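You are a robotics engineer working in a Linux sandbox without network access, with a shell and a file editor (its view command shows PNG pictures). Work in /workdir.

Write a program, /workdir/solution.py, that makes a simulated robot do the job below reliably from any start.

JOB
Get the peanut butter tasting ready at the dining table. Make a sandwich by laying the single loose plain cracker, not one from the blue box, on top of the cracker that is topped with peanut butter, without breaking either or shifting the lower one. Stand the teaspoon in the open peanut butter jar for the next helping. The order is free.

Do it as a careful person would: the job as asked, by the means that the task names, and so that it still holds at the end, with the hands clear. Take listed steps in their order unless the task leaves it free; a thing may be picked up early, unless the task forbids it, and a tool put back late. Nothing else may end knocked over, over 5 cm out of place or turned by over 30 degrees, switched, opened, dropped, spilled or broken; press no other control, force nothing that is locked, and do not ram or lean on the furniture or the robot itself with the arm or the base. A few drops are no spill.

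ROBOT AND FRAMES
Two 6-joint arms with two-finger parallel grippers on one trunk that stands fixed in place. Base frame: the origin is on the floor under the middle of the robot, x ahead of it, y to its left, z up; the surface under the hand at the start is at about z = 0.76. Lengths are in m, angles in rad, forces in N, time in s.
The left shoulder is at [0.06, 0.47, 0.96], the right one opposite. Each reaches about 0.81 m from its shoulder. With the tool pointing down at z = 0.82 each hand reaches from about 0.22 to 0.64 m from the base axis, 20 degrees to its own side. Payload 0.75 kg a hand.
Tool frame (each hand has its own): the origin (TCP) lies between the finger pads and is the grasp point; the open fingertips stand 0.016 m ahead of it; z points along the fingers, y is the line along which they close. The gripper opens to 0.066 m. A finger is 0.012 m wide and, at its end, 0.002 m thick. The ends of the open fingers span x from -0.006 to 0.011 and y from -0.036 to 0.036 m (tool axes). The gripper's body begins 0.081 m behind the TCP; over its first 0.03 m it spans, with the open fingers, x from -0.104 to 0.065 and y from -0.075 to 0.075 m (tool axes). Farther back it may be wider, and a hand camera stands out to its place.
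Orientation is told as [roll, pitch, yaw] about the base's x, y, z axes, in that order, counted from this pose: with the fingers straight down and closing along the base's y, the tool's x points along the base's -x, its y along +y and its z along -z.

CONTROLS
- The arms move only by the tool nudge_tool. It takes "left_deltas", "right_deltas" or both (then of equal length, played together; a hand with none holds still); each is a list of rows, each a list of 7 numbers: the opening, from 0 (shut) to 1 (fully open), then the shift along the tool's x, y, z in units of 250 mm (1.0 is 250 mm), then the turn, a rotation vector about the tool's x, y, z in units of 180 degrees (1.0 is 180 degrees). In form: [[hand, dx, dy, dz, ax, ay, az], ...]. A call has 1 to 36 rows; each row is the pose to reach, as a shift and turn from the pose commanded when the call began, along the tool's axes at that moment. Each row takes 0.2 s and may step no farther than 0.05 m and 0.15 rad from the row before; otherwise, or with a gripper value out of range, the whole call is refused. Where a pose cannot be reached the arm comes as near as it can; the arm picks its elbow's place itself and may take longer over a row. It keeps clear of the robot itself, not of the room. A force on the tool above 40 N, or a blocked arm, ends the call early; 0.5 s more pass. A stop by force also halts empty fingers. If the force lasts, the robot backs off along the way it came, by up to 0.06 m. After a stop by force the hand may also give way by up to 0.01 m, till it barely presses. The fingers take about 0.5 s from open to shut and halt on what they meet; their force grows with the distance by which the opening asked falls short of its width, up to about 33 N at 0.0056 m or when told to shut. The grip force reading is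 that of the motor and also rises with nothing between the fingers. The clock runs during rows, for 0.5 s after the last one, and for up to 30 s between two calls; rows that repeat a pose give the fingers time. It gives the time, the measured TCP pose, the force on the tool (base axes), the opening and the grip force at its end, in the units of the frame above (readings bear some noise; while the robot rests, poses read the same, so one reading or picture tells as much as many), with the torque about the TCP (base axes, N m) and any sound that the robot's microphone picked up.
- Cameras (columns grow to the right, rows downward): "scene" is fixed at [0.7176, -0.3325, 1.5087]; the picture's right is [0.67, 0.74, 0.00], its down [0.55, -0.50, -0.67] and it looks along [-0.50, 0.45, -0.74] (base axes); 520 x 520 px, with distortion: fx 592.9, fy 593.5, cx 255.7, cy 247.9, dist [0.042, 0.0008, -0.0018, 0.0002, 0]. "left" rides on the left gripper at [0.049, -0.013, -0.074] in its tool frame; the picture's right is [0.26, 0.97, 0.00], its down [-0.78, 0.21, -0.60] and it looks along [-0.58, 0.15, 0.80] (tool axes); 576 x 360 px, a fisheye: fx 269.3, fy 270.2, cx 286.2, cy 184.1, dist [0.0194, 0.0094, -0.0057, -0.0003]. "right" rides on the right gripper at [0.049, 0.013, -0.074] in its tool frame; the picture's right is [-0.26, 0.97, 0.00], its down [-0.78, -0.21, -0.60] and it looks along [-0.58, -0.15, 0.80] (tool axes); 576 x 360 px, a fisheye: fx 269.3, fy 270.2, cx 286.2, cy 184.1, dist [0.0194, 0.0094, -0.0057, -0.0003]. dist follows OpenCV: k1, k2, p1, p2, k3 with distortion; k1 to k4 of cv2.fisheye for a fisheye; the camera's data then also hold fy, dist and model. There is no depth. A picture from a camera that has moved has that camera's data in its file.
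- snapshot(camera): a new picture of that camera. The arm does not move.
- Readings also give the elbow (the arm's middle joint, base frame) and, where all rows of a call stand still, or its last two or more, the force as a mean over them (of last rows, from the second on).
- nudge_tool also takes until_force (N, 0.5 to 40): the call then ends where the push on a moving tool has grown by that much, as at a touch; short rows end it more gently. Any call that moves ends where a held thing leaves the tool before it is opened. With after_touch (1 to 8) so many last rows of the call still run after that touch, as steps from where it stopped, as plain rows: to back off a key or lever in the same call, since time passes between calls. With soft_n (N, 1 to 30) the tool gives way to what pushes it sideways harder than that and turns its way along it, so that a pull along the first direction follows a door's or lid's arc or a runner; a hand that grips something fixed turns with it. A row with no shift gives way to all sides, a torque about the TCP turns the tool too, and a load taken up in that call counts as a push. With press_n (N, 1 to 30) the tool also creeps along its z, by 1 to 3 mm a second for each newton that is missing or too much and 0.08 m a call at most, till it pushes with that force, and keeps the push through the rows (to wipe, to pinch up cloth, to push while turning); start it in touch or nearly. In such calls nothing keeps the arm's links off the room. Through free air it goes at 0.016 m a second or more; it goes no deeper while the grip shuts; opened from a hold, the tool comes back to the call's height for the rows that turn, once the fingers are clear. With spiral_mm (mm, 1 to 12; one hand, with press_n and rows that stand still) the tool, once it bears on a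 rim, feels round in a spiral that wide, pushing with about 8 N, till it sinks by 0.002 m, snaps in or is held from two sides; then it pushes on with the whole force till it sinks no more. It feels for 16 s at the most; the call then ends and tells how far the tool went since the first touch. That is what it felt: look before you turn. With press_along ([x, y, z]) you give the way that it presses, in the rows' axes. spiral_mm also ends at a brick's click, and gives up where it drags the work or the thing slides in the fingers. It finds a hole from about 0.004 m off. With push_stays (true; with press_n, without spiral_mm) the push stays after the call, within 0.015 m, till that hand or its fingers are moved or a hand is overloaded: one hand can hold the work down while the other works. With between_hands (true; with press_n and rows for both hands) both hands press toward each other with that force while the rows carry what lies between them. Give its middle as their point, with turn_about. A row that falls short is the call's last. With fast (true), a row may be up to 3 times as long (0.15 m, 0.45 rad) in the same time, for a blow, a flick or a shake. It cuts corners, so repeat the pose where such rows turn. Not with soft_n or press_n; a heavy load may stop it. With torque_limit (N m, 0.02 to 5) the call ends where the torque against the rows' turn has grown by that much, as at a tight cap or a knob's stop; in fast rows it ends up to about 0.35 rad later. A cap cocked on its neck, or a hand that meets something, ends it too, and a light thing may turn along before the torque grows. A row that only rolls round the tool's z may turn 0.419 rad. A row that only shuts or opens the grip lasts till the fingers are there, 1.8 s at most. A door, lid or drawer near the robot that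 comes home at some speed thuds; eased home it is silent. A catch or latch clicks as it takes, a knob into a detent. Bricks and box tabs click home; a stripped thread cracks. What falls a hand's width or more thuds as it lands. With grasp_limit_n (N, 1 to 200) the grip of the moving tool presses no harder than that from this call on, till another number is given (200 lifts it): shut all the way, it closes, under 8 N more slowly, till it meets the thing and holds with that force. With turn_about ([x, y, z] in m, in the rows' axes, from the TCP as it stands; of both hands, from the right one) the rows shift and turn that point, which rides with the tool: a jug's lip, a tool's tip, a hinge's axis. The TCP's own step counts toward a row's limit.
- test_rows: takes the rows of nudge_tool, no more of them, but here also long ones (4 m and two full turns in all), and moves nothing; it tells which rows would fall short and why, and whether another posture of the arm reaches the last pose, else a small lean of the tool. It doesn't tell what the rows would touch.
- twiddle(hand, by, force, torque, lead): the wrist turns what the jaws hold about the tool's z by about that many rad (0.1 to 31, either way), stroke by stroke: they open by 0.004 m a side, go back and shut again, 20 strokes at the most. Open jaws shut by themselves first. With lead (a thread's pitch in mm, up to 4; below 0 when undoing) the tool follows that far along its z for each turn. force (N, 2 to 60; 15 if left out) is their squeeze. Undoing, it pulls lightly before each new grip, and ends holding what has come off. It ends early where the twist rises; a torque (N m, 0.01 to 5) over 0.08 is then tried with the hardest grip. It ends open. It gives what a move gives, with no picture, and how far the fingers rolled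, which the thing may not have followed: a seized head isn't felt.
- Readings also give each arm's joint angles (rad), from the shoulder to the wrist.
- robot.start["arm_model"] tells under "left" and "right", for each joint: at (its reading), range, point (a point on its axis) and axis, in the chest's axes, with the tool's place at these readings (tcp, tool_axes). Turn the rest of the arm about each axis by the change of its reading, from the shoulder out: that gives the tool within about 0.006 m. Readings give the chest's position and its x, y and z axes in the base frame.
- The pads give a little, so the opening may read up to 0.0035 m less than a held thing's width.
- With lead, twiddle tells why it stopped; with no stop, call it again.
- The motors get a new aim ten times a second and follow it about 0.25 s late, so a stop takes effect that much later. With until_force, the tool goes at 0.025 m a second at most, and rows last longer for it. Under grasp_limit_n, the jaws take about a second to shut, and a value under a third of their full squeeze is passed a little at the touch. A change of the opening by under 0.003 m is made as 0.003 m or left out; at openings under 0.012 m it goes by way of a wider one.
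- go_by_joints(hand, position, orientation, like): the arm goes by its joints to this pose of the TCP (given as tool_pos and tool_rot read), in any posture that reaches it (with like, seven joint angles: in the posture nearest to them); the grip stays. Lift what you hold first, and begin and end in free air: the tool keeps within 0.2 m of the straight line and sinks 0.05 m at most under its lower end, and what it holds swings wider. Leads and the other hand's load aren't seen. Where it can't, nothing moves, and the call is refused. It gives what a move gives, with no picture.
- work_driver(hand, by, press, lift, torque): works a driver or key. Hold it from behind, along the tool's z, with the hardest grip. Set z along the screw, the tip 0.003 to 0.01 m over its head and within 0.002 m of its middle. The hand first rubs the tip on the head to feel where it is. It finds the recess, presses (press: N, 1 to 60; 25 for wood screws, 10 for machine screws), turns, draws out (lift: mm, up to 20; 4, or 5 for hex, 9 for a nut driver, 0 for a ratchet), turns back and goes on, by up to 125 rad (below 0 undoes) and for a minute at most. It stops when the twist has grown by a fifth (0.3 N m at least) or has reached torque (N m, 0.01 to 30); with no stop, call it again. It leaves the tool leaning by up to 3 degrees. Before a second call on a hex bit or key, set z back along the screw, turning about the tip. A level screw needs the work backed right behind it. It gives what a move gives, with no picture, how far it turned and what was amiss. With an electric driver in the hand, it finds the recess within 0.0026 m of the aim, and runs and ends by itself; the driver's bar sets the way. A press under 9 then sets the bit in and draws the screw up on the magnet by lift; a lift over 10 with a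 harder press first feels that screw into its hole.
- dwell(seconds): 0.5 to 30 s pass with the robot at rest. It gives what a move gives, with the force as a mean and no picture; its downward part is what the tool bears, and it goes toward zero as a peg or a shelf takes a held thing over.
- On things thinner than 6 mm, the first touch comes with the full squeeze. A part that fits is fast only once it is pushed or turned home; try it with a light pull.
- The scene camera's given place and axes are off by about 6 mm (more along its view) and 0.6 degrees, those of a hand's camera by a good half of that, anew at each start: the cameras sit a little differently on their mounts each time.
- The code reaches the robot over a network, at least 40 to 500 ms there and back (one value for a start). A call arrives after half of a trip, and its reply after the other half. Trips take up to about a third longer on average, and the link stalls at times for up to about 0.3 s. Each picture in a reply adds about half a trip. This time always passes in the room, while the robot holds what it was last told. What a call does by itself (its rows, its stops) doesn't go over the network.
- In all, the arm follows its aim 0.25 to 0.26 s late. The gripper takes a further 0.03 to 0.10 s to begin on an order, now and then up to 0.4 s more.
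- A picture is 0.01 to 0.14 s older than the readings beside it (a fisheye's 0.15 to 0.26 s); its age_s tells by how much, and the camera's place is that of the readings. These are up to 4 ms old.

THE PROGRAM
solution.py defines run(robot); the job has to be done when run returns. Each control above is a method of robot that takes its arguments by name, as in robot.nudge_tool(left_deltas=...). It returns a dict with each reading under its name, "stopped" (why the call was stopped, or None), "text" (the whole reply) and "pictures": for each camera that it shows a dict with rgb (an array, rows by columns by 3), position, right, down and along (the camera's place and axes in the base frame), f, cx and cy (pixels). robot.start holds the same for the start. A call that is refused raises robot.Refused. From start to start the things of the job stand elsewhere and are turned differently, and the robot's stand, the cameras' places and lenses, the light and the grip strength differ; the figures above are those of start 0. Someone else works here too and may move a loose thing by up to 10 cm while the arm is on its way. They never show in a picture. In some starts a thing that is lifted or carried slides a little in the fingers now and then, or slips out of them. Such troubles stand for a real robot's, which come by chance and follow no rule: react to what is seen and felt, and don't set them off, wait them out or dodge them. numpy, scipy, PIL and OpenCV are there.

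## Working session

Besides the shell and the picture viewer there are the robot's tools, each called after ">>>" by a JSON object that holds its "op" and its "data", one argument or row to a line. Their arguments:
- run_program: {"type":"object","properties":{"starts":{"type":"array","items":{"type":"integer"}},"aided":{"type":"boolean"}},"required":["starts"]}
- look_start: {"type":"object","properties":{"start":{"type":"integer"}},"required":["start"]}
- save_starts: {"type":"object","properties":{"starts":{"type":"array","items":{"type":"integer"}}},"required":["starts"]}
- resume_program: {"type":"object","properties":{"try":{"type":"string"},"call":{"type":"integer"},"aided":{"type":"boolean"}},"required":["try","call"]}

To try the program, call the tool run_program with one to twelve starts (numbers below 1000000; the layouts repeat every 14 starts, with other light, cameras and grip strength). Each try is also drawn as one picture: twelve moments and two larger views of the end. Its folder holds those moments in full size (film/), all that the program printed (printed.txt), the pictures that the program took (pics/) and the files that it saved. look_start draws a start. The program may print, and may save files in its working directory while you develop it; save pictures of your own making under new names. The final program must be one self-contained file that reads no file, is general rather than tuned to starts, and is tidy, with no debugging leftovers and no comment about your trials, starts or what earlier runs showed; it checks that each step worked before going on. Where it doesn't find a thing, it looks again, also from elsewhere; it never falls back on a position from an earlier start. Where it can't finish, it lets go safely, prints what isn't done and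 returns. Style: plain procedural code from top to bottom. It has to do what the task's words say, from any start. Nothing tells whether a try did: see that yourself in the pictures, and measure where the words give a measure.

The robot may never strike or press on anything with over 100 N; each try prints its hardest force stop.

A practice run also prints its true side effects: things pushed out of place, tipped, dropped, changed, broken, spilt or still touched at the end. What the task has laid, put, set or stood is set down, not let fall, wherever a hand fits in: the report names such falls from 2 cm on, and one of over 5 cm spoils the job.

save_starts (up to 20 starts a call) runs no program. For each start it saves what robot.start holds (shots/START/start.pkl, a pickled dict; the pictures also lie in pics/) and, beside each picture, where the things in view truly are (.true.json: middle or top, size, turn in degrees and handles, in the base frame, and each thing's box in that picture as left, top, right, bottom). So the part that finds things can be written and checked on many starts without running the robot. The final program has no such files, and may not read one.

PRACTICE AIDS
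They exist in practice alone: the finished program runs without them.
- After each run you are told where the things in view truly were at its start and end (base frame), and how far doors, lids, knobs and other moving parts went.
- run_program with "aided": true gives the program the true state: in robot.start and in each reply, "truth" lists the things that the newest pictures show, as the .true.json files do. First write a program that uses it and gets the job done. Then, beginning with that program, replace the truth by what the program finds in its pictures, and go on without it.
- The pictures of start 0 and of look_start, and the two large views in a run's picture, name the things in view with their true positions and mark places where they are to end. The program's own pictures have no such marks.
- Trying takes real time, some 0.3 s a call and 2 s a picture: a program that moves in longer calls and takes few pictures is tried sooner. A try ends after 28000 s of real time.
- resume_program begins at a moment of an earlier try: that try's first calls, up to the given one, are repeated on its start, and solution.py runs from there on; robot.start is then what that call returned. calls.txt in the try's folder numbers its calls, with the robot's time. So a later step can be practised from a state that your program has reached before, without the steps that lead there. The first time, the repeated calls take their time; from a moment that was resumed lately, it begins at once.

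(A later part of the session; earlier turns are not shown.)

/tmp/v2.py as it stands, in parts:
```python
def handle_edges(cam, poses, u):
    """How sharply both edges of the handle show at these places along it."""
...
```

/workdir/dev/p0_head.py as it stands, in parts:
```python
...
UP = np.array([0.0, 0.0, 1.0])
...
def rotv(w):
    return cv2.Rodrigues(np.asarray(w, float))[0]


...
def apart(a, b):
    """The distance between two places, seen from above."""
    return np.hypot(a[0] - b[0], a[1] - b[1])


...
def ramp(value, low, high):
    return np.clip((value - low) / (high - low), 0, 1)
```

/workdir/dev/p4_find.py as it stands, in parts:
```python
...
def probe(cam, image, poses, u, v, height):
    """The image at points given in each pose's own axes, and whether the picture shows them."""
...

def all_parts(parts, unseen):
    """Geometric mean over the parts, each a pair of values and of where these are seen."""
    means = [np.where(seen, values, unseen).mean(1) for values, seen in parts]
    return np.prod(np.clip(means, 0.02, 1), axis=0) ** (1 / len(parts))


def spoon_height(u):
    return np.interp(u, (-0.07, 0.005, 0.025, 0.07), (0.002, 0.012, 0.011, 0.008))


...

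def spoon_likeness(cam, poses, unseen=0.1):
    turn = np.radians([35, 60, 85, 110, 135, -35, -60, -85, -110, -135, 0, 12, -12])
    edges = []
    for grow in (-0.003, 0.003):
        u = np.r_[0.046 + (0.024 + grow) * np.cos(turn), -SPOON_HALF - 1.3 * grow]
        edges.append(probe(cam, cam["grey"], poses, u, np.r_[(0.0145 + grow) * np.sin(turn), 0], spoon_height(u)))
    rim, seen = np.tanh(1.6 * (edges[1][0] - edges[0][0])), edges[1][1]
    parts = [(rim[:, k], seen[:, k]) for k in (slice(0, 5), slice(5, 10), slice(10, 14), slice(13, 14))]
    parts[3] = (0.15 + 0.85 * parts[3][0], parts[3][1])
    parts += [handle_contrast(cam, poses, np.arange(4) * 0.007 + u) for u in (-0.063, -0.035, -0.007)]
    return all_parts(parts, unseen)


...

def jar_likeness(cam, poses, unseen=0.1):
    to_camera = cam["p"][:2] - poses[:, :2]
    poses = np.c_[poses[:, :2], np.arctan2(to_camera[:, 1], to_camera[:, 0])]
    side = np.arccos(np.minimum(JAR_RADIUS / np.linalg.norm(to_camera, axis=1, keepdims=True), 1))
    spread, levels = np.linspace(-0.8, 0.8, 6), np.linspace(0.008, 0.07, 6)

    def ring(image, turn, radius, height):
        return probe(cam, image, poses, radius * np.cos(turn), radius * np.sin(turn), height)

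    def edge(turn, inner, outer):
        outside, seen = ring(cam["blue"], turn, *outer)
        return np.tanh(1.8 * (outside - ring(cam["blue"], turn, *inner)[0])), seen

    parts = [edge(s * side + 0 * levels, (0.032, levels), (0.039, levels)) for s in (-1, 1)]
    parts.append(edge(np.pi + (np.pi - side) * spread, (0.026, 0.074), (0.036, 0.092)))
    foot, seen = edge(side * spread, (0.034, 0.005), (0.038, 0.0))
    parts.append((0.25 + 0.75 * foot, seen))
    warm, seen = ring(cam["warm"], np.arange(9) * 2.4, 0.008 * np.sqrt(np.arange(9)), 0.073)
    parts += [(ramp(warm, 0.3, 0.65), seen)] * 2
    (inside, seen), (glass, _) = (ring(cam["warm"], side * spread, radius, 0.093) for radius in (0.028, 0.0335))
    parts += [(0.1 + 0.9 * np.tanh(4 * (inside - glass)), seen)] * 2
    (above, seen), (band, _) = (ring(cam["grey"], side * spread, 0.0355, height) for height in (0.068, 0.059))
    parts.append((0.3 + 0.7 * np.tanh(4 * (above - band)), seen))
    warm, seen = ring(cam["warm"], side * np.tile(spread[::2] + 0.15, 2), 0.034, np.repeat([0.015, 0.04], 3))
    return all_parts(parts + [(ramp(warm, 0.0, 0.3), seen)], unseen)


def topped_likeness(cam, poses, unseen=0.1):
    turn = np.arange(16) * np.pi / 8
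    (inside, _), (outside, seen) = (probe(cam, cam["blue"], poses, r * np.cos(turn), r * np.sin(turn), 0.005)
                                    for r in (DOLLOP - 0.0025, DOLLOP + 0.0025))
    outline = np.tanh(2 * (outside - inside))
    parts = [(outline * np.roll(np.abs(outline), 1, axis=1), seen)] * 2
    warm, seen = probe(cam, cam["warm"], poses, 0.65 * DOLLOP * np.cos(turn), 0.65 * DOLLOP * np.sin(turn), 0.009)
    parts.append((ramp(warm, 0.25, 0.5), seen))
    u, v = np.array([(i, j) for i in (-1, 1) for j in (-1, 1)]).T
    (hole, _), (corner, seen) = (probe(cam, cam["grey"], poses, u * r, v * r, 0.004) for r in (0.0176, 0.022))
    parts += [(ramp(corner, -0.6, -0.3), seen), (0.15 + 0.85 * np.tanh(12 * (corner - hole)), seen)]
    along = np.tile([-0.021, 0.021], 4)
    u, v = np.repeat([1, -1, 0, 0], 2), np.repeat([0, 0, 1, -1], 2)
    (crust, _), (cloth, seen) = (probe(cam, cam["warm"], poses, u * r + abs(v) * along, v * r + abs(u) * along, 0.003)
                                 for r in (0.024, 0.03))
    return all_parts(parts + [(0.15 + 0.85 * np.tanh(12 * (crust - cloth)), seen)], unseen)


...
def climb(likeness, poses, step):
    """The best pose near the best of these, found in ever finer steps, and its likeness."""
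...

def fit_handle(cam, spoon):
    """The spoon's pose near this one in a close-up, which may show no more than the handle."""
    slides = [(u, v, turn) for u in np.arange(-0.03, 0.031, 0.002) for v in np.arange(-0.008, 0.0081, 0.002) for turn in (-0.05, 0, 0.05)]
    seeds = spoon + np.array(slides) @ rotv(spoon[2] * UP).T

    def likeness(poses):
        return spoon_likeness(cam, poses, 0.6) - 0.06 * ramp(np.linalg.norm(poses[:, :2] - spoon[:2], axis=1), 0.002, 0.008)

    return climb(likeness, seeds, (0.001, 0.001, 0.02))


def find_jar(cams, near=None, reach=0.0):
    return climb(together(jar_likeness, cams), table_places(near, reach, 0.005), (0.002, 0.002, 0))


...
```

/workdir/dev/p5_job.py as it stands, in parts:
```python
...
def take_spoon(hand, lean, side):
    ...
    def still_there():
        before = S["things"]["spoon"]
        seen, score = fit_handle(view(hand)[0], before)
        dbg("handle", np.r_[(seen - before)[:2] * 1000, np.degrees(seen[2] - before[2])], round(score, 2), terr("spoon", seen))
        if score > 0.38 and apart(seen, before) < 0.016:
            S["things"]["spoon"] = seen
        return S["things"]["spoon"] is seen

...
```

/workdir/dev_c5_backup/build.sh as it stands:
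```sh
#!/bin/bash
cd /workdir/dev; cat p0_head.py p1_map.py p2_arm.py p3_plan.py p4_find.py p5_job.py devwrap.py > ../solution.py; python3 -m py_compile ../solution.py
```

```bash
cd /workdir/dev; cat p3_plan.py
```

```text
# ---------------------------------------------------------------- keeping clear

JAR_RADIUS, JAR_HEIGHT = 0.036, 0.096
CRACKER, THICK = 0.053, 0.004            # side and thickness of a cracker
DOLLOP_HEIGHT = 0.016                    # top of the peanut butter on the lower cracker
SPOON_HALF = 0.07                        # half the spoon's length
PLATFORM = (0.18, 0.832)                 # front and top of the plate on which the arms stand

BODY = np.array([(x, y, z) for x in np.linspace(-0.104, 0.065, 6) for y in np.linspace(-0.075, 0.075, 5)
                 for z in (-0.081, -0.12)])
FINGER = np.array([(x, y, z) for z, thick, x0, x1 in ((0.016, 0.002, -0.002, 0.009), (-0.004, 0.011, -0.005, 0.013),
                                                      (-0.03, 0.03, -0.012, 0.02), (-0.055, 0.04, -0.02, 0.025))
                   for x in (x0, x1) for y in (0, thick)])
NOTHING = np.zeros((0, 3))


def arm_shape(hand, q, width, load=NOTHING):
    """Balls that cover fingers and load, then the gripper's body, then the arm: middles and radii."""
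    arm = S[hand]
    p, R, _, places = forward(arm, q + arm["error"][:6])
    finger = FINGER + [0, width / 2, 0]
    tool = np.r_[finger, finger * [1, -1, 1], load, BODY]
    links = np.r_[np.linspace(p + R @ WRIST * 0.65, places[4], 3), np.linspace(places[4], places[2], 7)[1:]]
    return np.r_[p + tool @ R.T, links] + arm["error"][6:9], np.r_[np.zeros(len(tool)), np.full(len(links), 0.04)]


def obstacles(but):
    """The things on the table as upright cylinders: x, y, radius and height."""
    square = [(u, v, 0.0175, THICK) for u in (-0.0133, 0.0133) for v in (-0.0133, 0.0133)]
    shapes = dict(jar=[(0, 0, JAR_RADIUS, JAR_HEIGHT)], stood=[(0, 0, 0.052, 0.14)], plain=square,
                  topped=square + [(0, 0, 0.021, 0.01), (0, 0, 0.014, DOLLOP_HEIGHT)],
                  spoon=[(u, 0, 0.015 if u > 0 else 0.01, 0.014) for u in (-0.06, -0.04, -0.02, 0.0, 0.03, 0.055)])
    rows = []
    for name, pose in S["things"].items():
        raised = pose[3] + 0.035 * np.linalg.norm(pose[4:]) if name == "plain" else 0.0
        for u, v, radius, height in [] if name in but else shapes[name]:
            rows.append((*(pose[:2] + (rotv(pose[2] * UP) @ [u, v, 0])[:2]), radius, height + raised))
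    return np.array(rows).reshape(-1, 4)


def clearance(hand, q, width, load=NOTHING, but=()):
    """The least gap between this arm and the table, the things, the platform and the other arm."""
    points, radii = arm_shape(hand, q, width, load)
    x, _, z = points.T
    things = obstacles(but)
    aside = np.linalg.norm(points[:, None, :2] - things[:, :2], axis=2) - things[:, 2]
    gaps = np.maximum(aside, z[:, None] - TABLE - things[:, 3]).min(1, initial=1.0)
    gaps = np.minimum(gaps, np.maximum(x - PLATFORM[0], z - PLATFORM[1]))
    body = 2 * len(FINGER) + len(load)
    gaps[body:] = np.minimum(gaps[body:], z[body:] - TABLE - 0.02)
    others, other_radii = S[OTHER[hand]]["shape"]
    gaps = np.minimum(gaps, (cdist(points, others) - other_radii).min(1) - 0.04)
    return (gaps - radii).min()


def strain(hand, q):
    """How awkward a posture is: stretched, near a joint's end, or out among the things at the table's right."""
    limits = S[hand]["limits"]
    ends = np.minimum(q - limits[:, 0], limits[:, 1] - q).min()
    points = arm_shape(hand, q, FULL_OPEN)[0][:-6]
    inside = np.min([points[:, 0] - 0.24, S["edge"] - points[:, 1], 1.2 - points[:, 2]], axis=0).max()
    return 2 * max(0, 0.85 - q[2]) + 2 * max(0, 0.6 - q[4]) + 3 * max(0, 0.3 - ends) + 40 * max(0, inside)


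def route(hand, start, goal, width, load=NOTHING):
    """Joint postures from one posture to another, rising first and sinking last as far as it takes."""
    def raised(q, rise):
        p, R = true_pose(hand, q)
        return line(hand, p + rise * UP, R, q) if rise else []

    def lowest(q):
        return arm_shape(hand, q, width, load)[0][:, 2].min()

    need = min(0.02, clearance(hand, start, width, load) - 0.003, clearance(hand, goal, width, load) - 0.003)
    floor = min(lowest(start), lowest(goal), TABLE + 0.04) - 0.005
    rises = (0, 0.03, 0.07, 0.12, 0.18)
    ups, downs = [[raised(q, rise) for rise in rises] for q in (start, goal)]
    for i, j in sorted(np.ndindex(5, 5), key=sum):
        if ups[i] is None or downs[j] is None:
            continue
        a, b = ([start] + ups[i])[-1], ([goal] + downs[j])[-1]
        steps = int(np.max(np.abs(b - a) / [0.04, 0.04, 0.04, 0.09, 0.09, 0.09])) + 2
        path = ups[i] + list(np.linspace(a, b, steps)[1:]) + ([goal] + downs[j])[-2::-1]
        if all(lowest(q) > floor and clearance(hand, q, width, load) > need for q in path):
            return path
    return None


# ---------------------------------------------------------------- choosing how to take hold

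CARRY_AT = 0.034                         # height at which the cracker is carried
HOLD_AT = -0.044                         # where the spoon is held, from its middle toward the bowl
HOVER_AT = JAR_HEIGHT + 0.03             # height of the spoon's tip before it goes into the jar
SPOON_OPEN = 0.04


def pinch_point(lean):
    """The lowest point of the leaning fingertips, in the tool frame."""
    return TIP + [0.0052 * np.sign(lean), 0, 0]


def rate(hand, poses, width, load=NOTHING, but=()):
    """The cost of a row of poses and the postures for them; None if one is out of reach or not clear."""
    postures, q = [], None
    for p, R in poses:
        q = solve(hand, p, R, q)
        if q is None or postures and np.abs(q - postures[-1]).max() > 1.5:
            return None
        postures.append(q)
    gap = min(clearance(hand, q, width, load, but) for q in postures)
    if gap < 0.004:
        return None
    return max(strain(hand, q) for q in postures) + 50 * max(0, 0.02 - gap), postures


def square_to(cracker, yaw):
    """The yaw nearest to this one that is square to the cracker's edges."""
    return yaw + wrap(cracker[2] - yaw, np.pi / 2)


def cracker_grip_pose(cracker, yaw, lean, rise=0.0):
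    """The tool's pose with the fingertips at two edges of the cracker; under a raised one they reach a little lower."""
    middle, axes = cracker_frame(cracker)
    R = axes @ tool_axes(square_to(cracker, yaw) - cracker[2], lean)
    return middle + (rise - min(cracker[3] / 2, 0.002)) * axes[:, 2] - R @ pinch_point(lean), R


def cracker_load(lean):
    corners = np.array([(x, y, 0) for x in (-1, 0, 1) for y in (-1, 0, 1)]) * CRACKER / 2
    return pinch_point(lean) + corners @ tool_axes(0, lean)


def cracker_grips(hand, cracker, leans, but):
    """The ways to have the fingers at two edges of a cracker at this pose: cost, yaw, lean, postures."""
    grips = []
    for lean in leans:
        for yaw in cracker[2] + np.pi / 2 * np.arange(4):
            poses = [cracker_grip_pose(cracker, yaw, lean, rise) for rise in (0, 0.03)]
            rated = rate(hand, poses, FULL_OPEN, but=but)
            if rated:
                slope = abs(poses[0][1][2, 1])
                grips.append((rated[0] + (1.5 * lean if lean > 0 else -lean) + 2 * slope, yaw, lean, rated[1]))
    return grips


def cracker_lays(hand, lean):
    return cracker_grips(hand, np.r_[S["things"]["topped"], DOLLOP_HEIGHT + 0.002, 0, 0], [lean], ("plain", "topped"))


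def stops_before_laying(hand, lean):
    """Places from which the carrying hand sees the topped cracker, best first: cost, yaw, posture."""
    above = np.r_[S["things"]["topped"], CARRY_AT + 0.002, 0, 0]
    offsets = [(-0.092 - 0.06 * lean, 0, 0)] if lean < 0.3 else []
    offsets += [(0, aside, 0.5) for aside in (0.085, -0.085)] + [(0, aside, 0.9) for aside in (0.06, -0.06)]
    stops = []
    for cost, yaw, _, postures in cracker_lays(hand, lean):
        p, R = cracker_grip_pose(above, yaw, lean)
        if apart(p, true_pose(hand)[0]) < 0.12:
            stops.append((cost + 0.1 * np.abs(postures[0] - joints(hand)).max(), yaw, joints(hand)))
        for ahead, aside, hidden in offsets:
            place = p + rotv(yaw * UP) @ [ahead, aside, 0]
            rated = rate(hand, [(place, R)], CRACKER, cracker_load(lean))
            if rated:
                way = 3 * apart(place, true_pose(hand)[0]) + 0.1 * np.abs(rated[1][0] - joints(hand)).max()
                stops.append((max(cost, rated[0]) + hidden + way, yaw, rated[1][0]))
    return sorted(stops, key=lambda stop: stop[0])


def plan_cracker():
    """Hand, yaw and lean with which the plain cracker is best taken and then laid on the other."""
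    plain, topped = S["things"]["plain"], S["things"]["topped"]
    plans = []
    for hand in HANDS:
        for lean in np.radians([0, -12, 15, -24, 28, 38]):
            lays = cracker_lays(hand, lean)
            for cost, yaw, _, postures in cracker_grips(hand, plain, [lean], ("plain",)) if lays else []:
                cost += min(lay[0] + 0.1 * np.abs(lay[3][0] - postures[0]).max() + 3 * apart(plain, topped - 0.09 * heading(lay[1]))
                            for lay in lays)
                cost += 0.05 * np.abs(postures[0] - joints(hand)).max() + 0.15 * S["tried"].count((hand, lean))
                plans.append((cost, hand, yaw, lean))
    return min(plans)[1:] if plans else None


def spoon_in_hand(lean, side):
    """The spoon's middle and axes in the tool frame; side 1 has the bowl where the camera looks."""
    R = tool_axes(0, lean)
    axes = R.T @ rotv(np.pi * (side < 0) * UP)
    return pinch_point(lean) + R.T @ UP * 0.006 - HOLD_AT * axes[:, 0], axes


def pivoted(middle, axes, angle):
    """The spoon's middle and axes after it has swung bowl down about the pinch."""
    swung = axes @ rotv([0, angle, 0])
    return middle + HOLD_AT * (axes - swung)[:, 0], swung


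def spoon_load(held):
    outline = np.array([(-0.07, 0, 0), (0.01, 0, 0), (0.045, -0.015, 0), (0.045, 0.015, 0), (0.07, 0, 0)])
    return np.concatenate([middle + outline @ axes.T for middle, axes in (held, pivoted(*held, 0.35))])


def spoon_grip_pose(spoon, lean, side, back=0.0):
    R = tool_axes(spoon[2] + np.pi * (side < 0), lean)
    return np.r_[spoon[:2], TABLE] + HOLD_AT * heading(spoon[2]) - R @ pinch_point(lean) - back * R[:, 2], R


def dip_pose(held, yaw, slant, height):
    """The tool's pose that has the held spoon's tip at this height over the jar's foot, bowl down."""
    middle, axes = held
    R = rotv(yaw * UP) @ rotv([0, np.pi / 2 - slant, 0]) @ axes.T
    tip = np.r_[S["things"]["jar"][:2], TABLE + height] + 0.04 * slant * heading(yaw)
    return tip - R @ (middle + SPOON_HALF * axes[:, 0]), R


def hides(hand, q, point):
    """How far, from 0 to 1, the arm in this posture stands between the point and the scene camera."""
    points, radii = arm_shape(hand, q, 0.01)
    way = S["scene"]["p"] - point
    line_of_sight = point + np.outer(np.arange(0, 0.5, 0.02), way / np.linalg.norm(way))
    return 1 - ramp((cdist(line_of_sight, points) - radii).min(), 0.015, 0.04)


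def spoon_dips(hand, held):
    """The ways to stand the held spoon in the jar: cost, yaw, slant, postures."""
    bowl = np.r_[S["things"]["jar"][:2], TABLE + HOVER_AT + 0.02]
    dips = []
    for slant in np.radians([0, 10]):
        for yaw in np.radians(np.arange(0, 360, 20)):
            poses = [dip_pose(held, yaw, slant, height) for height in (HOVER_AT, 0.005)]
            poses.append((poses[1][0] - 0.06 * poses[1][1][:, 2] + 0.01 * UP, poses[1][1]))
            rated = rate(hand, poses, 0.025, but=("spoon",))
            if rated:
                dips.append((rated[0] + slant + 0.25 * hides(hand, rated[1][0], bowl), yaw, slant, rated[1]))
    return dips


def plan_spoon():
    """Hand, lean and side with which the spoon is best taken and then stood in the jar."""
    grips = []
    for hand in HANDS:
        for side, degrees in ((1, 36), (1, 27), (1, 18), (1, 8), (-1, -24), (-1, -14), (-1, 0), (-1, 12)):
            lean = np.radians(degrees)
            poses = [spoon_grip_pose(S["things"]["spoon"], lean, side, back) for back in (0, 0.03, 0.07)]
            rated = rate(hand, poses, SPOON_OPEN, but=("spoon",))
            if rated:
                cost = rated[0] + 0.6 * (0.65 - side * lean) + 0.2 * (side < 0) + 0.25 * S["tried"].count((hand, lean, side))
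                grips.append((cost, hand, lean, side, rated[1][0]))
    best = (np.inf, None, None, None)
    for cost, hand, lean, side, q in sorted(grips, key=lambda grip: grip[0]):
        if cost < best[0] - 0.2:
            for dip in spoon_dips(hand, spoon_in_hand(lean, side)):
                best = min(best, (cost + dip[0] + 0.1 * np.abs(dip[3][0] - q).max(), hand, lean, side))
    return best[1:] if best[1] else None
```

```bash
cd /workdir/dev; cat p1_map.py p2_arm.py devwrap.py
```

```text
# ---------------------------------------------------------------- where a camera truly is
# The joint readings are some degrees off, so every hand picture is matched with a map of the
# print on the table, which is made from the first pictures.

MAP = (0.05, -0.75, 640, 1000, 0.0015)
PATCH = 14


def print_view(cam):
    view, seen = top_view(cam, MAP, TABLE)
    grey = np.log(0.6 * view[..., 2] + 0.4 * view[..., 1] + 25)
    return (blur(grey, 0.8) - blur(grey, 3.5)) * seen, seen, view


def map_points(cells):
    return np.c_[MAP[0] + MAP[4] * cells[:, 0], MAP[1] + MAP[4] * cells[:, 1], np.full(len(cells), TABLE)]


def steep(cam, points, least):
    return cam["p"][2] - TABLE > least * np.linalg.norm(points - cam["p"], axis=1)


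def add_marks(marks, cam):
    """The marks, and with them the spots on the cloth that this picture shows beyond them."""
    detail, seen, view = print_view(cam)
    light = view.mean(2)
    cloth = ((light > 0.45 * np.percentile(light[seen], 85)) & seen).astype(np.uint8)
    cloth = cv2.erode(cv2.morphologyEx(cloth, cv2.MORPH_CLOSE, disc(11)) * seen, disc(12))
    corner = blur(cv2.cornerMinEigenVal(detail, 9), 3) * cloth
    peaks = np.argwhere((corner == cv2.dilate(corner, disc(8))) & (corner > 2.5 * np.median(corner[cloth > 0])))
    marks = list(marks)
    for i, j in peaks[steep(cam, map_points(peaks), 0.45)]:
        if min(i, j, MAP[2] - i, MAP[3] - j) > 60 and all(np.hypot(i - a, j - b) > 9 for a, b, _ in marks):
            marks.append((i, j, detail[i - PATCH:i + PATCH + 1, j - PATCH:j + PATCH + 1].copy()))
    return marks


def mark_points(marks):
    return map_points(np.array([mark[:2] for mark in marks]).reshape(-1, 2))


def match_marks(marks, cam, reach, least):
    """The numbers of the marks that are found, the camera's rays to them, and their likeness."""
    detail, seen, _ = print_view(cam)
    found, span = [], PATCH + reach
    for k in np.flatnonzero(steep(cam, mark_points(marks), 0.33)):
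        i, j, patch = marks[k]
        if not seen[i, j]:
            continue
        s = cv2.matchTemplate(detail[i - span:i + span + 1, j - span:j + span + 1], patch, cv2.TM_CCOEFF_NORMED)
        a, b = np.array(np.unravel_index(np.argmax(s[1:-1, 1:-1]), (2 * reach - 1,) * 2)) + 1
        if s[a, b] > least and s[a, b] == s.max():
            fine = [np.clip((hi - lo) / (4 * s[a, b] - 2 * hi - 2 * lo + 1e-9), -1, 1)
                    for lo, hi in ((s[a - 1, b], s[a + 1, b]), (s[a, b - 1], s[a, b + 1]))]
            found.append([k, i + a + fine[0] - reach, j + b + fine[1] - reach, s[a, b]])
    found = np.array(found).reshape(-1, 4)
    return found[:, 0].astype(int), rays_to(cam, map_points(found[:, 1:3])), found[:, 3]


def landing(cam, rays):
    """Where the rays meet the table, and the error that is to be expected there."""
    d = rays @ cam["R"].T
    height = cam["p"][2] - TABLE
    length = height / np.maximum(-d[:, 2:], 0.05)
    return (cam["p"] + d * length)[:, :2], 0.0005 + 0.0012 * length ** 2 / height


def mark_errors(cam, points, rays):
    places, spread = landing(cam, rays)
    return (places - points[:, :2]) / spread


def locate(marks, cam, doubt):
    """The shift and turn, with the covariance doubt beforehand, that fit a picture to the map."""
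    weight = np.linalg.inv(np.linalg.cholesky(doubt))
    rng = np.random.default_rng(0)
    x = np.zeros(6)

    def fit(use, start):
        return least_squares(lambda v: np.r_[mark_errors(shifted(cam, v), points[use], rays[use]).ravel(), weight @ v],
                             start, method="lm", x_scale=np.sqrt(np.diag(doubt)))

    def misses(v):
        return np.linalg.norm(mark_errors(shifted(cam, v), points, rays), axis=1)

    first = 36 if np.trace(doubt[3:, 3:]) > 0.002 else 14
    for reach, least, limit, draws in ((first, 0.5, 5.0, 40), (7, 0.6, 3.0, 12), (4, 0.65, 2.5, 8)):
        numbers, rays, like = match_marks(marks, shifted(cam, x), reach, least)
        points = mark_points(marks)[numbers]
        if len(points) < 4:
            return None
        odds = like ** 6 / np.sum(like ** 6)
        trials = [fit(rng.choice(len(points), 3, False, odds), x).x for _ in range(draws)]
        x = min(trials, key=lambda v: np.sum(np.minimum(misses(v) / limit, 1) ** 2) + 0.1 * np.sum((weight @ v) ** 2))
        for _ in range(2):
            good = misses(x) < limit
            if good.sum() < 4:
                return None
            result = fit(good, x)
            x = result.x
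    return dict(x=x, doubt=np.linalg.inv(result.jac.T @ result.jac), points=points[good], rays=rays[good])


def make_map(cams):
    """The cameras, shifted till they agree on the table, and the marks on which they then agree."""
    spreads = np.repeat([0.004, 0.008] + [0.007, 0.05] * (len(cams) - 1), 3)
    for reach in (12, 6, 4):
        marks = []
        for cam in cams:
            marks = add_marks(marks, cam)
        matches = [match_marks(marks, cam, reach, 0.65) for cam in cams]
        numbers = np.concatenate([match[0] for match in matches])
        so_far = np.concatenate([np.r_[cam["p"] - cam["given"][0], vrot(cam["R"] @ cam["given"][1].T)] for cam in cams])

        def errors(x):
            landings = [landing(shifted(cam, v), match[1]) for cam, v, match in zip(cams, x.reshape(-1, 6), matches)]
            places, spread = (np.concatenate(part) for part in zip(*landings))
            sums = [np.bincount(numbers, part / spread[:, 0] ** 2)[numbers] for part in (*places.T, 1)]
            return (places - np.c_[sums[0], sums[1]] / sums[2][:, None]) / spread

        def residuals(x):
            e = errors(x)
            e = 2 * e / (1 + np.sum(e * e, 1, keepdims=True) / (reach / 8) ** 2) ** 0.35
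            return np.r_[(so_far + x) / spreads, e.ravel()]

        x = np.zeros(len(spreads))
        if reach > 4:
            x = least_squares(residuals, x, x_scale=spreads, method="lm", ftol=1e-6).x
            cams = [shifted(cam, v) for cam, v in zip(cams, x.reshape(-1, 6))]
    votes = np.bincount(numbers, np.linalg.norm(errors(x), axis=1) < 1.0, len(marks))
    return cams, [mark for mark, count in zip(marks, votes) if count >= 2]


def mount_of(hand, picture):
    """The hand camera's pose in the tool frame, fitted to the outlines of the open fingertips."""
    side = 1 if hand == "right" else -1
    axes = [[-0.2562 * side, 0.9666, 0], [-0.7755, -0.2055 * side, -0.5969], [-0.577, -0.153 * side, 0.8023]]
    cam = dict(camera_of(picture), p=np.array([0.0486, 0.0129 * side, -0.0738]), R=tidy_rotation(np.array(axes).T))
    points, along = [], []
    for s in (-1, 1):
        corners = np.array([[0.0123, s * 0.0438, -0.004], [0.0089, s * 0.033, 0.016],
                            [-0.0015, s * 0.033, 0.016], [-0.0051, s * 0.033, -0.004]])
        for a, b in zip(corners, corners[1:]):
            points += [a + t * (b - a) for t in np.linspace(0.15, 0.85, 8)]
            along += [0.01 * s * (b - a)] * 8
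    points, along = np.array(points), np.array(along)

    def contrast(offsets, grey, gap):
        uv = project(cam, points - offsets)
        t = project(cam, points + along - offsets) - uv
        out = gap * t[..., ::-1] * [-1, 1] / np.linalg.norm(t, axis=-1, keepdims=True)
        return (sample(grey, uv + out) - sample(grey, uv - out)).mean(-1)

    grey = cam["rgb"].mean(2)
    steps = np.arange(-12, 13) * 0.001
    grid = np.stack(np.meshgrid(steps, steps, steps[::2]), -1).reshape(-1, 1, 3)
    offset = grid[np.argmax(contrast(grid, blur(np.sqrt(grey), 1.5), 3.0)), 0]
    sharp = blur(grey, 0.8)
    offset = minimize(lambda o: -contrast(o, sharp, 1.2), offset, method="Nelder-Mead",
                      options=dict(initial_simplex=offset + 0.0007 * np.r_[np.zeros((1, 3)), np.eye(3)], xatol=2e-5)).x
    return cam["p"] + offset, cam["R"]


# ---------------------------------------------------------------- the arms

# An arm's errors: those of its six readings, a shift of the whole, and the camera's height on the tool.

FIRST_DOUBT = np.diag(np.array([0.02] * 3 + [0.04] * 3 + [0.006] * 3 + [0.002]) ** 2)


def new_arm(hand, start):
    model = start["arm_model"][hand]
    chest = np.array(start["chest position"])
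    axis = np.array(model["axis"])[JOINTS]
    at = np.array(model["at"])[JOINTS]
    return dict(at=at, limits=np.array(model["range"])[JOINTS], point=np.array(model["point"])[JOINTS] + chest,
                axis=axis / np.linalg.norm(axis, axis=1, keepdims=True), tcp=np.array(model["tcp"]) + chest,
                R=tidy_rotation(np.array(model["tool_axes"]).T), mount=mount_of(hand, start["pictures"][hand]),
                aim=at.copy(), opening=1.0, sag=FIRST_SAG.copy(), way=np.zeros(6), seen_at=at.copy(),
                error=np.zeros(10), doubt=FIRST_DOUBT)


def forward(arm, q):
    """TCP, tool axes, Jacobian and joint places for these joint angles."""
    R, t, axes, places = np.eye(3), np.zeros(3), [], []
    for axis, point, turn in zip(arm["axis"], arm["point"], q - arm["at"]):
        axes.append(R @ axis)
        places.append(R @ point + t)
        R = R @ rotv(axis * turn)
        t = places[-1] - R @ point
    p, axes, places = R @ arm["tcp"] + t, np.array(axes), np.array(places)
    return p, R @ arm["R"], np.r_[cross(axes, p - places).T, axes.T], places


def true_pose(hand, q=None):
    """Where the tool truly is at these readings, the present ones if none are given."""
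    arm = S[hand]
    p, R = forward(arm, (joints(hand) if q is None else q) + arm["error"][:6])[:2]
    return p + arm["error"][6:9], R


def solve(hand, p, R, near=None):
    """The readings at which the tool truly has this pose, with the elbow up and the wrist bent
    the usual way; None if there are none. near is a first guess."""
    arm = S[hand]
    wrist = p - arm["error"][6:9] + R @ WRIST
    reach = wrist - arm["point"][1]
    if np.linalg.norm(reach) > 0.598:
        return None
    if near is None:
        near = np.array([np.arctan2(reach[1], reach[0]) * arm["axis"][0, 2], 0.0, 1.5, 0.0, 1.3, 0.0])
    q = near + arm["error"][:6]
    for _ in range(40):
        now, axes, J, _ = forward(arm, q)
        miss = np.r_[wrist - now - axes @ WRIST, vrot(R @ axes.T)]
        if np.abs(miss).max() < 2e-5:
            if wrap(q[4]) < 0:
                q[3:] = q[3] + np.pi, -q[4], q[5] + np.pi
            q = wrap(q - arm["error"][:6])
            usable = np.all((q > arm["limits"][:, 0] + 0.06) & (q < arm["limits"][:, 1] - 0.06))
            return q if usable and q[2] > 0.4 and q[4] > 0.2 else None
        J[:3] += cross(J[3:].T, axes @ WRIST).T
        step = J.T @ np.linalg.solve(J @ J.T + 1e-5 * np.eye(6), miss)
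        q = q + np.clip(step, -0.6, 0.6)
    return None


def joints(hand):
    return np.array(S["reply"][hand + "_joint angles"])[JOINTS]


def opening(hand):
    return S["reply"][hand + "_opening"]


def hand_camera(hand, picture):
    """The picture with its camera's true pose. The arm's errors are learnt from it on the way."""
    arm, q = S[hand], joints(hand)
    moved = min(np.abs(q - arm["seen_at"]).max(), 1)
    arm["doubt"] = arm["doubt"] + np.diag(np.r_[[0.001 + 0.004 * moved] * 6, [0.0002 + 0.001 * moved] * 3, 0.0] ** 2)
    arm["seen_at"] = q

    def expected():
        p, R = true_pose(hand)
        return dict(camera_of(picture), p=p + R @ arm["mount"][0] + arm["error"][9] * UP, R=R @ arm["mount"][1])

    cam = expected()
    p, _, J, _ = forward(arm, q + arm["error"][:6])
    J[:3] += cross(J[3:].T, cam["p"] - p).T
    J = np.c_[J, np.eye(6)[:, [0, 1, 2, 2]]]
    before = J @ arm["doubt"] @ J.T
    fit = locate(S["marks"], cam, before)
    if fit:
        gain = arm["doubt"] @ J.T @ np.linalg.inv(before)
        arm["error"] = arm["error"] + gain @ fit["x"]
        arm["doubt"] = arm["doubt"] + gain @ (fit["doubt"] - before) @ gain.T
        dbg("   seen", hand, len(fit["points"]), fit["x"][:3] * 1000, np.degrees(fit["x"][3:]), "err", arm["error"] * 1000)
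    else:
        dbg("   NOT located", hand)
    return dict(expected(), located=fit is not None)


def learn_touch(hand, point):
    """Learn from the fact that this point of the tool lies on the table."""
    arm = S[hand]
    p, R, J, _ = forward(arm, joints(hand) + arm["error"][:6])
    row = np.r_[J[2] + cross(J[3:].T, R @ point)[:, 2], UP, 0.0]
    gain = arm["doubt"] @ row / (row @ arm["doubt"] @ row + 0.0007 ** 2)
    dbg("   touch", (p + R @ point + arm["error"][6:9] - TABLE)[2] * 1000)
    arm["error"] = arm["error"] + gain * (TABLE - (p + R @ point + arm["error"][6:9])[2])
    arm["doubt"] = arm["doubt"] - np.outer(gain, row @ arm["doubt"])


def look(name):
    picture = S["robot"].snapshot(camera=name)["pictures"][name]
    return dict(S["scene"], rgb=picture["rgb"].astype(np.float32)) if name == "scene" else hand_camera(name, picture)


# A joint trails its aim by its friction and by its load. The friction's share is about the same
# everywhere; the load's share, the sag, is learnt from every move through free air.
FRICTION = np.array([0.0025, 0.0195, 0.006, 0.003, 0.0045, 0.003])
FIRST_SAG = np.array([0.0, -0.011, 0.0, 0.0, 0.0, 0.0])


def play(hand, aims, **options):
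    """Send the joint aims as rows, one aim to a row."""
    arm = S[hand]
    for first in range(0, len(aims), 36):
        p0, R0 = forward(arm, arm["aim"])[:2]
        rows = []
        for aim in aims[first:first + 36]:
            p, R = forward(arm, aim)[:2]
            rows.append([float(v) for v in (arm["opening"], *(R0.T @ (p - p0) / 0.25), *(vrot(R0.T @ R) / np.pi))])
        S["reply"] = S["robot"].nudge_tool(**{hand + "_deltas": rows}, **options)
        arm["aim"] = aim.copy()
        if S["reply"]["stopped"]:
            dbg("   STOPPED", S["reply"]["stopped"])
            arm["aim"] = joints(hand)
            return False
    return True


def follow(hand, path, speed=0.12, free=True):
    """Go through the joint postures of the path at about this speed, leading each joint."""
    arm = S[hand]
    start = before = joints(hand)
    aims = [arm["aim"]]
    for q in path:
        way = np.where(np.abs(q - before) > 0.0015, np.sign(q - before), arm["way"])
        if np.any(way != arm["way"]) and (speed < 0.1 or before is start):
            slack = before + arm["sag"] + 0.85 * way * FRICTION
            aims += list(np.linspace(aims[-1], slack, int(np.abs(slack - aims[-1]).sum() / 0.12) + 2)[1:])
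        arm["way"] = way
        aim = q + arm["sag"] + way * FRICTION
        a, b = forward(arm, before), forward(arm, q)
        rows = max(np.linalg.norm(b[0] - a[0]) / (0.2 * speed), np.linalg.norm(vrot(a[1].T @ b[1])) / min(speed, 0.1),
                   np.abs(aim - aims[-1]).max() / 0.1, np.abs(aim - aims[-1]) @ [0.7, 0.7, 0.55, 0.2, 0.2, 0.01] / 0.048,
                   np.linalg.norm(vrot(forward(arm, aim)[1] @ forward(arm, aims[-1])[1].T)) / 0.13)
        aims += list(np.linspace(aims[-1], aim, int(rows) + 2)[1:])
        before = q
    if not play(hand, aims[1:] + aims[-1:]):
        return False
    q = joints(hand)
    if free:
        slid = ((q - start) * arm["way"] > 0.002) | ((path[-1] - q) * arm["way"] > 0)
        sag = arm["aim"] - q - arm["way"] * FRICTION
        arm["sag"] = arm["sag"] + 0.6 * slid * np.clip(sag - arm["sag"], -0.02, 0.02)
    return True


def settle(hand, p, R, within=0.002, tries=3):
    """Small corrections till the tool truly has this pose. Gives what is left of the distance."""
    for _ in range(tries + 1):
        now, axes = true_pose(hand)
        off, turn = np.linalg.norm(now - p), np.linalg.norm(vrot(axes.T @ R))
        dbg("   settle", (now - p) * 1000, np.degrees(vrot(axes @ R.T)), S["reply"][hand + "_contact_force"])
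        q = solve(hand, p, R, joints(hand))
        if (off < within and turn < 8 * within) or q is None or _ == tries:
            break
        follow(hand, [q], speed=0.05)
    return off


def line(hand, p, R, start=None):
    """Joint postures along the straight line to this pose; None if it cannot be followed."""
    q = joints(hand) if start is None else start
    p0, R0 = true_pose(hand, q)
    turn = vrot(R0.T @ R)
    steps = int(max(np.linalg.norm(p - p0) / 0.015, np.linalg.norm(turn) / 0.09)) + 1
    path = []
    for t in np.arange(1, steps + 1) / steps:
        nxt = solve(hand, p0 + t * (p - p0), R0 @ rotv(t * turn), q)
        if nxt is None or np.abs(nxt - q).max() > 0.45:
            return None
        path.append(nxt)
        q = nxt
    return path


def set_grip(hand, width, rows=4, **options):
    """Open or shut the fingers where the hand is. Gives the opening that they reach."""
    S[hand]["opening"] = float(np.clip(width / FULL_OPEN, 0, 1))
    play(hand, [S[hand]["aim"]] * rows, **options)
    return opening(hand)




import pickle, time
np.set_printoptions(precision=1, suppress=True, linewidth=200)
LOG = []
def dbg(*a):
    if len(LOG) >= len(OLD): print(f"[{S['reply']['clock']:.0f}|{len(LOG)-1}]", *a, file=open('dbg.txt', 'a'))
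def truth(name):
    for k, kw, r in LOG[::-1]:
        for x in r.get('truth') or []:
            if x['name'] == name: return x
def tr(*names):
    for n in names:
        x = truth(n); dbg('TRUTH', n, ' '.join(f'{k}={v}' for k, v in x.items() if k not in ('name', 'size', 'box', 'corners')) if x else None)
OLD = pickle.load(open(f'/workdir/runs/{REPLAY[0]}/log.pkl', 'rb'))[:REPLAY[1] + 1] if 'REPLAY' in globals() else []
class Proxy:
    def __init__(s, robot):
        s._r = robot; s.start = OLD[0][2] if OLD else robot.start; s.Refused = robot.Refused; LOG.append(('start', {}, s.start))
    def __getattr__(s, n):
        f = getattr(s._r, n)
        def g(**kw):
            if len(LOG) < len(OLD):
                assert OLD[len(LOG)][0] == n, (len(LOG), n)
                LOG.append(OLD[len(LOG)]); return LOG[-1][2]
            r = f(**kw); LOG.append((n, kw, r))
            if 'sound' in r['text'] or 'hear' in r['text']: dbg('SOUND', [l for l in r['text'].split('\n') if 'sound' in l or 'hear' in l])
            return r
        return g
_run = run
def run(robot):
    try: _run(Proxy(robot))
    finally: pickle.dump(LOG, open('log.pkl', 'wb'))
NAMES = dict(plain='plain cracker', topped='topped cracker', spoon='teaspoon', jar='peanut butter jar')
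def terr(name, pose):
    t = truth(NAMES[name])
    if not t: return ''
    per = np.pi / 2 if name == 'plain' else 2 * np.pi
    return 'err ' + str(np.r_[(pose[:2] - t['centre'][:2]) * 1000, 0 if name == 'jar' else np.degrees(wrap(pose[2] - np.radians(t['yaw']), per))])
def inhand(hand, name):
    t = truth(NAMES[name])
    if not t: return ''
    p, R = true_pose(hand)
    return f"true in tool {R.T @ (np.array(t['centre']) - p) * 1000} yaw {t['yaw']} tilt {t['tilt']} open {S['reply'][hand + '_opening']}"
_look = look
def look(name):
    cam = _look(name)
    LOG[-1][2]['cam'] = dict(p=cam['p'], R=cam['R'], located=cam.get('located'), things={k: v.copy() for k, v in S['things'].items()},
                             tool={h: true_pose(h) for h in HANDS})
    return cam
```

```bash
cd /workdir/dev; python3 - <<'EOF'
import re
s = open('p4_find.py').read()
old = s[s.index('def fit_handle(cam, spoon):'):s.index('def find_jar(')]
new = '''def handle_edges(cam, poses, u):
    """How sharply both edges of the handle show at these places along it."""
    half = np.interp(u, (-0.06, 0.005), (0.0042, 0.002))
    v = np.concatenate([-half - 0.0015, -half + 0.001, half - 0.001, half + 0.0015])
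    blue, seen = probe(cam, cam["blue"], poses, np.tile(u, 4), v, np.tile(spoon_height(u), 4))
    left, left_in, right_in, right = np.split(blue, 4, axis=1)
    edges = np.tanh(1.5 * np.abs([left - left_in, right - right_in]))
    return np.sqrt(edges[0] * edges[1]) * ramp(np.minimum(left, right), -2.2, -1.4), seen[:, :len(u)]


def fit_handle(cam, spoon):
    """The spoon's pose near this one in a close-up, which may show no more than the handle."""
    slides = [(u, v, turn) for u in np.arange(-0.021, 0.022, 0.003) for v in np.arange(-0.012, 0.0121, 0.001)
              for turn in (-0.06, -0.03, 0, 0.03, 0.06)]

    def likeness(poses):
        parts = [handle_edges(cam, poses, u + step * np.arange(6))
                 for u, step in ((-0.067, 0.0015), (-0.057, 0.004), (-0.032, 0.008))]
        beyond, seen = handle_edges(cam, poses, -0.071 - 0.002 * np.arange(6))
        shift = np.linalg.norm(poses[:, :2] - spoon[:2], axis=1)
        return all_parts(parts, 0.5) - 0.5 * (beyond * seen).mean(1) - 2 * shift

    return climb(likeness, spoon + np.array(slides) @ rotv(spoon[2] * UP).T, (0.001, 0.001, 0.015))


'''
s = s.replace(old, new)
s = s.replace('def all_parts(parts, unseen):', 'def all_parts(parts, unseen=0.1):')
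s = s.replace('def spoon_likeness(cam, poses, unseen=0.1):', 'def spoon_likeness(cam, poses):')
s = s.replace('def jar_likeness(cam, poses, unseen=0.1):', 'def jar_likeness(cam, poses):')
s = s.replace('def topped_likeness(cam, poses, unseen=0.1):', 'def topped_likeness(cam, poses):')
s = s.replace('    return all_parts(parts, unseen)\n', '    return all_parts(parts)\n')
s = s.replace('seen)], unseen)', 'seen)])')
open('p4_find.py', 'w').write(s)
s = open('p5_job.py').read()
s = s.replace("if score > 0.38 and apart(seen, before) < 0.016:", "if score > 0.48 and apart(seen, before) < 0.022:")
open('p5_job.py', 'w').write(s)
EOF
grep -n unseen p4_find.py; ./build.sh; python3 mock.py 0 14 0 | tail -3; cat mock.py | head -150; cat c17.py
```

```text
19:def all_parts(parts, unseen=0.1):
21:    means = [np.where(seen, values, unseen).mean(1) for values, seen in parts]
14 / 14 calls 45.57142857142857 rows 563.1428571428571 NO 0
# kinematic mock with mocked perception: exercises the logic and the planner
import sys,glob,pickle,json,traceback,multiprocessing as mp
src=open(sys.argv[4]).read() if len(sys.argv)>4 else ''.join(open(f'/workdir/dev/{f}.py').read() for f in ('p0_head','p1_map','p2_arm','p3_plan','p4_find','p5_job'))
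exec(src); cv2.setNumThreads(1); np.set_printoptions(precision=3,suppress=True,linewidth=200)
OUT=[]
def dbg(*a):
    if str(a[0]).strip().split()[0] in ('PLAN','NO','DIP','STOP','EV'): OUT.append(' '.join(str(x) for x in a).replace('np.float64','').strip())
def print(*a): OUT.append(' '.join(map(str,a)))
def tr(*a): pass
def terr(*a): return ''
def inhand(*a): return ''
FRICTION=FRICTION*0; FIRST_SAG=FIRST_SAG*0
W={}
def mount_of(h,p): return np.array([0.0486,0,-0.0738]),np.eye(3)
def hand_camera(h,p): return dict(hand=h,located=True)
def camera_of(p): return dict(hand='scene',p=np.array(p['position']) if p else S['scene']['p'])
def add_marks(m,c): return []
def make_map(c): return c,[]
def with_colours(c): return c
def look(n): return dict(hand=n)
def near_ok(p,near,reach): return near is None or np.abs(p[:2]-near[:2]).max()<reach+0.003
def finder(name):
    def f(cams,near=None,reach=0):
        p=W.get(name)
        ok=p is not None and near_ok(p,near,reach) and not (name=='topped' and W.get('plain') is not None and apart(W['plain'],p)<0.03) and not (name=='plain' and p[3]>0.004)
        return (p.copy(),0.9) if ok else (np.r_[0.3,0.3,np.zeros(4 if name=='plain' else 1)],0.3)
    return f
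find_spoon=finder('spoon')
FINDERS={k:(finder(k),v[1]) for k,v in FINDERS.items()}
def plain_now():
    if W['held'] and W['held'][1]=='plain':
        p,R=true_pose(W['held'][0]); m=p+R@W['held'][2]; A=R@W['held'][3]; n=A[:,2]; t=cross(UP,n); t=t*np.arccos(np.clip(n[2],-1,1))/max(np.linalg.norm(t),1e-9)
        B=rotv(t).T@A; return np.r_[m[:2],np.arctan2(B[1,0],B[0,0]),m[2]-TABLE,t[:2]]
    return W.get('plain')
def find_tilted(cam,near,reach,heights=None):
    p=plain_now(); return (p.copy(),0.8) if p is not None and near_ok(p,near,reach) else (np.zeros(6),0.3)
def shows_cracker(cam,pose): return 0.7*(W.get('plain') is not None and apart(W['plain'],pose)<0.004)
def fit_handle(cam,sp): p=W.get('spoon'); return (p.copy(),0.7) if p is not None and apart(p,sp)<0.01 else (sp.copy(),0.2)
def with_change(c,b,j): return c
def find_pivot(cams,p,R,held):
    if not W['held']: return 0.0,0.1
    a=W.pop('pivot',0.0); return a,0.7
def handle_over_jar(c,j): return 1.0*W['in']
def free_place(name,p):
    rad=dict(plain=0.037,topped=0.037,jar=0.036)
    pts=lambda n,p:[(p[:2],rad[n])] if n!='spoon' else [(p[:2]+u*heading(p[2])[:2],0.012) for u in (-.06,-.03,0,.03,.055)]
    return 0.25<p[0]<0.62 and p[1]>W['wall']+0.05 and all(apart(a,b)>ra+rb for n in ('plain','topped','jar','spoon') if n!=name and W.get(n) is not None for a,ra in pts(name,p) for b,rb in pts(n,W[n]))
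def drop_plain(p):
    t=W['topped']; d=apart(p,t); p=p.copy(); w=(p[:2]-t[:2])/max(d,1e-6); ax=np.array([-w[1],w[0]])
    p[3:]=np.r_[0.016,0.16*ax] if d<0.006 else np.r_[0.014,0.4*ax] if d<0.016 else np.r_[0.011,0.42*ax] if d<0.04 else np.zeros(3)
    if d>0.016 and d<0.04: p[2]=np.arctan2(w[1],w[0]); p[:2]=t[:2]+w*max(d,0.028)
    W['plain']=p
class Robot:
    Refused=ValueError
    def __init__(s,start,rng): s.start=start; s.r=dict(start,stopped=None); s.rng=rng; s.cmd={}; s.calls=0; s.rows=0
    def snapshot(s,camera): return dict(pictures={camera:None})
    def nudge_tool(s,left_deltas=None,right_deltas=None,**kw):
        h='left' if left_deltas else 'right'; rows=np.array(left_deltas or right_deltas); arm=S[h]; s.calls+=1; s.rows+=len(rows); s.r=dict(s.r,stopped=None); rng=s.rng
        assert 1<=len(rows)<=36 and (rows[:,0]>=0).all() and (rows[:,0]<=1).all()
        q=np.array(s.r[h+'_joint angles'])[JOINTS]; p0,R0=s.cmd.get(h) or forward(arm,q)[:2]; pp,Rp=p0,R0
        for row in rows:
            p,R=p0+R0@row[1:4]*0.25,R0@rotv(row[4:]*np.pi)
            assert np.linalg.norm(p-pp)<0.05 and np.linalg.norm(vrot(Rp.T@R))<0.15,('step',np.linalg.norm(p-pp),np.linalg.norm(vrot(Rp.T@R))); step=np.linalg.norm(p-pp); pp,Rp=p,R; s.cmd[h]=(p,R)
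            p=p+UP*max(0,TABLE-min((p+R@pinch_point(k))[2] for k in (-1,1)))
            for _ in range(4):
                a,B,J,_=forward(arm,q); q=q+np.linalg.solve(J.T@J+1e-8*np.eye(6),J.T@np.r_[p-a,vrot(R@B.T)])
            j=np.zeros(7); j[JOINTS]=q; s.r[h+'_joint angles']=j; S['reply']=s.r; tip=p+R@TIP; held=W['held'] and W['held'][0]==h
            for name in list(W['move']):
                if W.get(name) is not None and apart(tip,W[name])<0.11 and tip[2]<TABLE+(0.3 if name=='jar' else 0.1) and (name in('plain','spoon') or held):
                    for _ in range(50):
                        a=rng.uniform(0,6.3); new=W[name].copy(); new[:2]+=rng.uniform(0.03,0.1)*heading(a)[:2]
                        if free_place(name,new) and not (name=='plain' and new[3]>0): W[name]=new; dbg('EV moved',name,new[:2]); break
                    W['move'].remove(name)
            if row[0]==0 and not held and s.r[h+'_opening']>0.001:
                s.r[h+'_opening']=0.0
                if W.get('plain') is not None and np.linalg.norm(tip-cracker_frame(W['plain'])[0])<0.012:
                    m,A=cracker_frame(W.pop('plain')); W['held']=(h,'plain',R.T@(m-p),R.T@A); s.r[h+'_opening']=0.053
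                elif W.get('spoon') is not None and apart(tip,W['spoon'])<0.06 and tip[2]<TABLE+0.01: W.pop('spoon'); W['held']=(h,'spoon'); W['pivot']=rng.uniform(0,0.6)*(rng.random()<0.3); s.r[h+'_opening']=0.0075
            elif row[0]>0: s.r[h+'_opening']=row[0]*FULL_OPEN
            slip=held and row[0]==0 and rng.random()<W['slip']*step
            if held and (row[0]>0 or slip):
                if W['held'][1]=='plain': pl=plain_now(); pl[:2]+=rng.normal(0,0.003,2); drop_plain(pl); dbg('EV','slip' if slip else 'let go',W['plain'][:2]-W['topped'][:2])
                elif apart(tip,W['jar'])<0.03: W['in']=True
                else:
                    for k in range(99):
                        W['spoon']=np.r_[tip[:2]+rng.normal(0,0.03+0.001*k,2),rng.uniform(0,6.3)]
                        if free_place('spoon',W['spoon']): break
                    dbg('EV spoon down',W['spoon'])
                W['held']=None
                if slip: s.r['stopped']='left'; s.r[h+'_opening']=0.0; s.cmd[h]=forward(arm,q)[:2]; break
        return s.r
def one(n):
    OUT.clear(); W.clear(); rng=np.random.default_rng(n); d=f'/workdir/shots/{n%42}'; th={}
    for c in ('left','right','scene'): th.update({t['name']:t for t in json.load(open(f'{d}/pics/000_{c}.true.json'))['things']})
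    for k,v in dict(plain='plain cracker',topped='topped cracker',spoon='teaspoon',jar='peanut butter jar').items(): W[k]=np.r_[th[v]['centre'][:2],np.radians(th[v]['yaw']),np.zeros(3*(k=='plain'))]
    hard=float(sys.argv[3]); W.update({'held':None,'in':False,'move':[k for k in ('plain','topped','jar','spoon') if rng.random()<hard],'slip':2*hard,'wall':th['browning dial']['centre'][1] if 'browning dial' in th else -0.457})
    rb=Robot(pickle.load(open(d+'/start.pkl','rb')),rng)
    try: run(rb); ok=W['in'] and W.get('plain') is not None and apart(W['plain'],W['topped'])<0.016 and not any('Not done' in o for o in OUT)
    except Exception: OUT.append(traceback.format_exc()[-700:]); ok=False
    return n,ok,rb.calls,rb.rows,list(OUT),{k:W.get(k) for k in ('plain','topped','jar','spoon')}
import builtins
with mp.Pool(2) as P: res=P.map(one,range(int(sys.argv[1]),int(sys.argv[2])),1)
pickle.dump(res,open('/tmp/mock.pkl','wb'))
for n,ok,calls,rows,out,w in res:
    if not ok:
        short=[o for k,o in enumerate(out) if o not in out[:k]]; builtins.print(n,'FAIL',w,'\n    '+' | '.join(short)[-900:])
builtins.print(sum(r[1] for r in res),'/',len(res),'calls',np.mean([r[2] for r in res]),'rows',np.mean([r[3] for r in res]),'NO',sum(o.startswith('NO') for r in res for o in r[4]))
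import sys,pickle,collections
sys.argv=['x','0','0','0']
exec(open('mock.py').read().split('import builtins')[0]); import builtins; P=builtins.print
res=pickle.load(open('/tmp/mock.pkl','rb')); bad=[r for r in res if not r[1]]
P(collections.Counter(tuple(sorted({o[:22] for o in r[4] if 'None' in o or 'Trace' in o or 'Not done' in o})) for r in bad))
def f(r):
    global HOLD_AT
    W.update({k:v for k,v in r[5].items()}); W.update({'held':None,'in':False,'move':[],'slip':0})
    set_up(Robot(pickle.load(open(f'/workdir/shots/{r[0]%42}/start.pkl','rb')),np.random.default_rng(0))); S['things']={k:v for k,v in r[5].items() if v is not None}
    if 'spoon' not in S['things']: return r[0],'no spoon'
    grips=[];full=[]
    for HOLD_AT in (-0.058,-0.044,-0.028,-0.01,0.005):
        for hand in HANDS:
            for side in (1,-1):
                for deg in (-34,-24,-14,0,10,18,27,38):
                    lean=np.radians(deg); rated=rate(hand,[spoon_grip_pose(S['things']['spoon'],lean,side,b) for b in (0,0.03)],0.03,but=('spoon',))
                    if rated:
                        grips.append((HOLD_AT,side,deg))
                        if HOLD_AT<-0.02 and len(full)<3 and spoon_dips(hand,lean,side): full.append((HOLD_AT,side,deg))
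    sp,j=S['things']['spoon'],S['things']['jar']
    return r[0],(rotv(-sp[2]*UP)@np.r_[j[:2]-sp[:2],0])[:2],len(grips),full or "-"
with mp.Pool(2) as Q:
    for x in Q.map(f,bad,1): P(*x)
```

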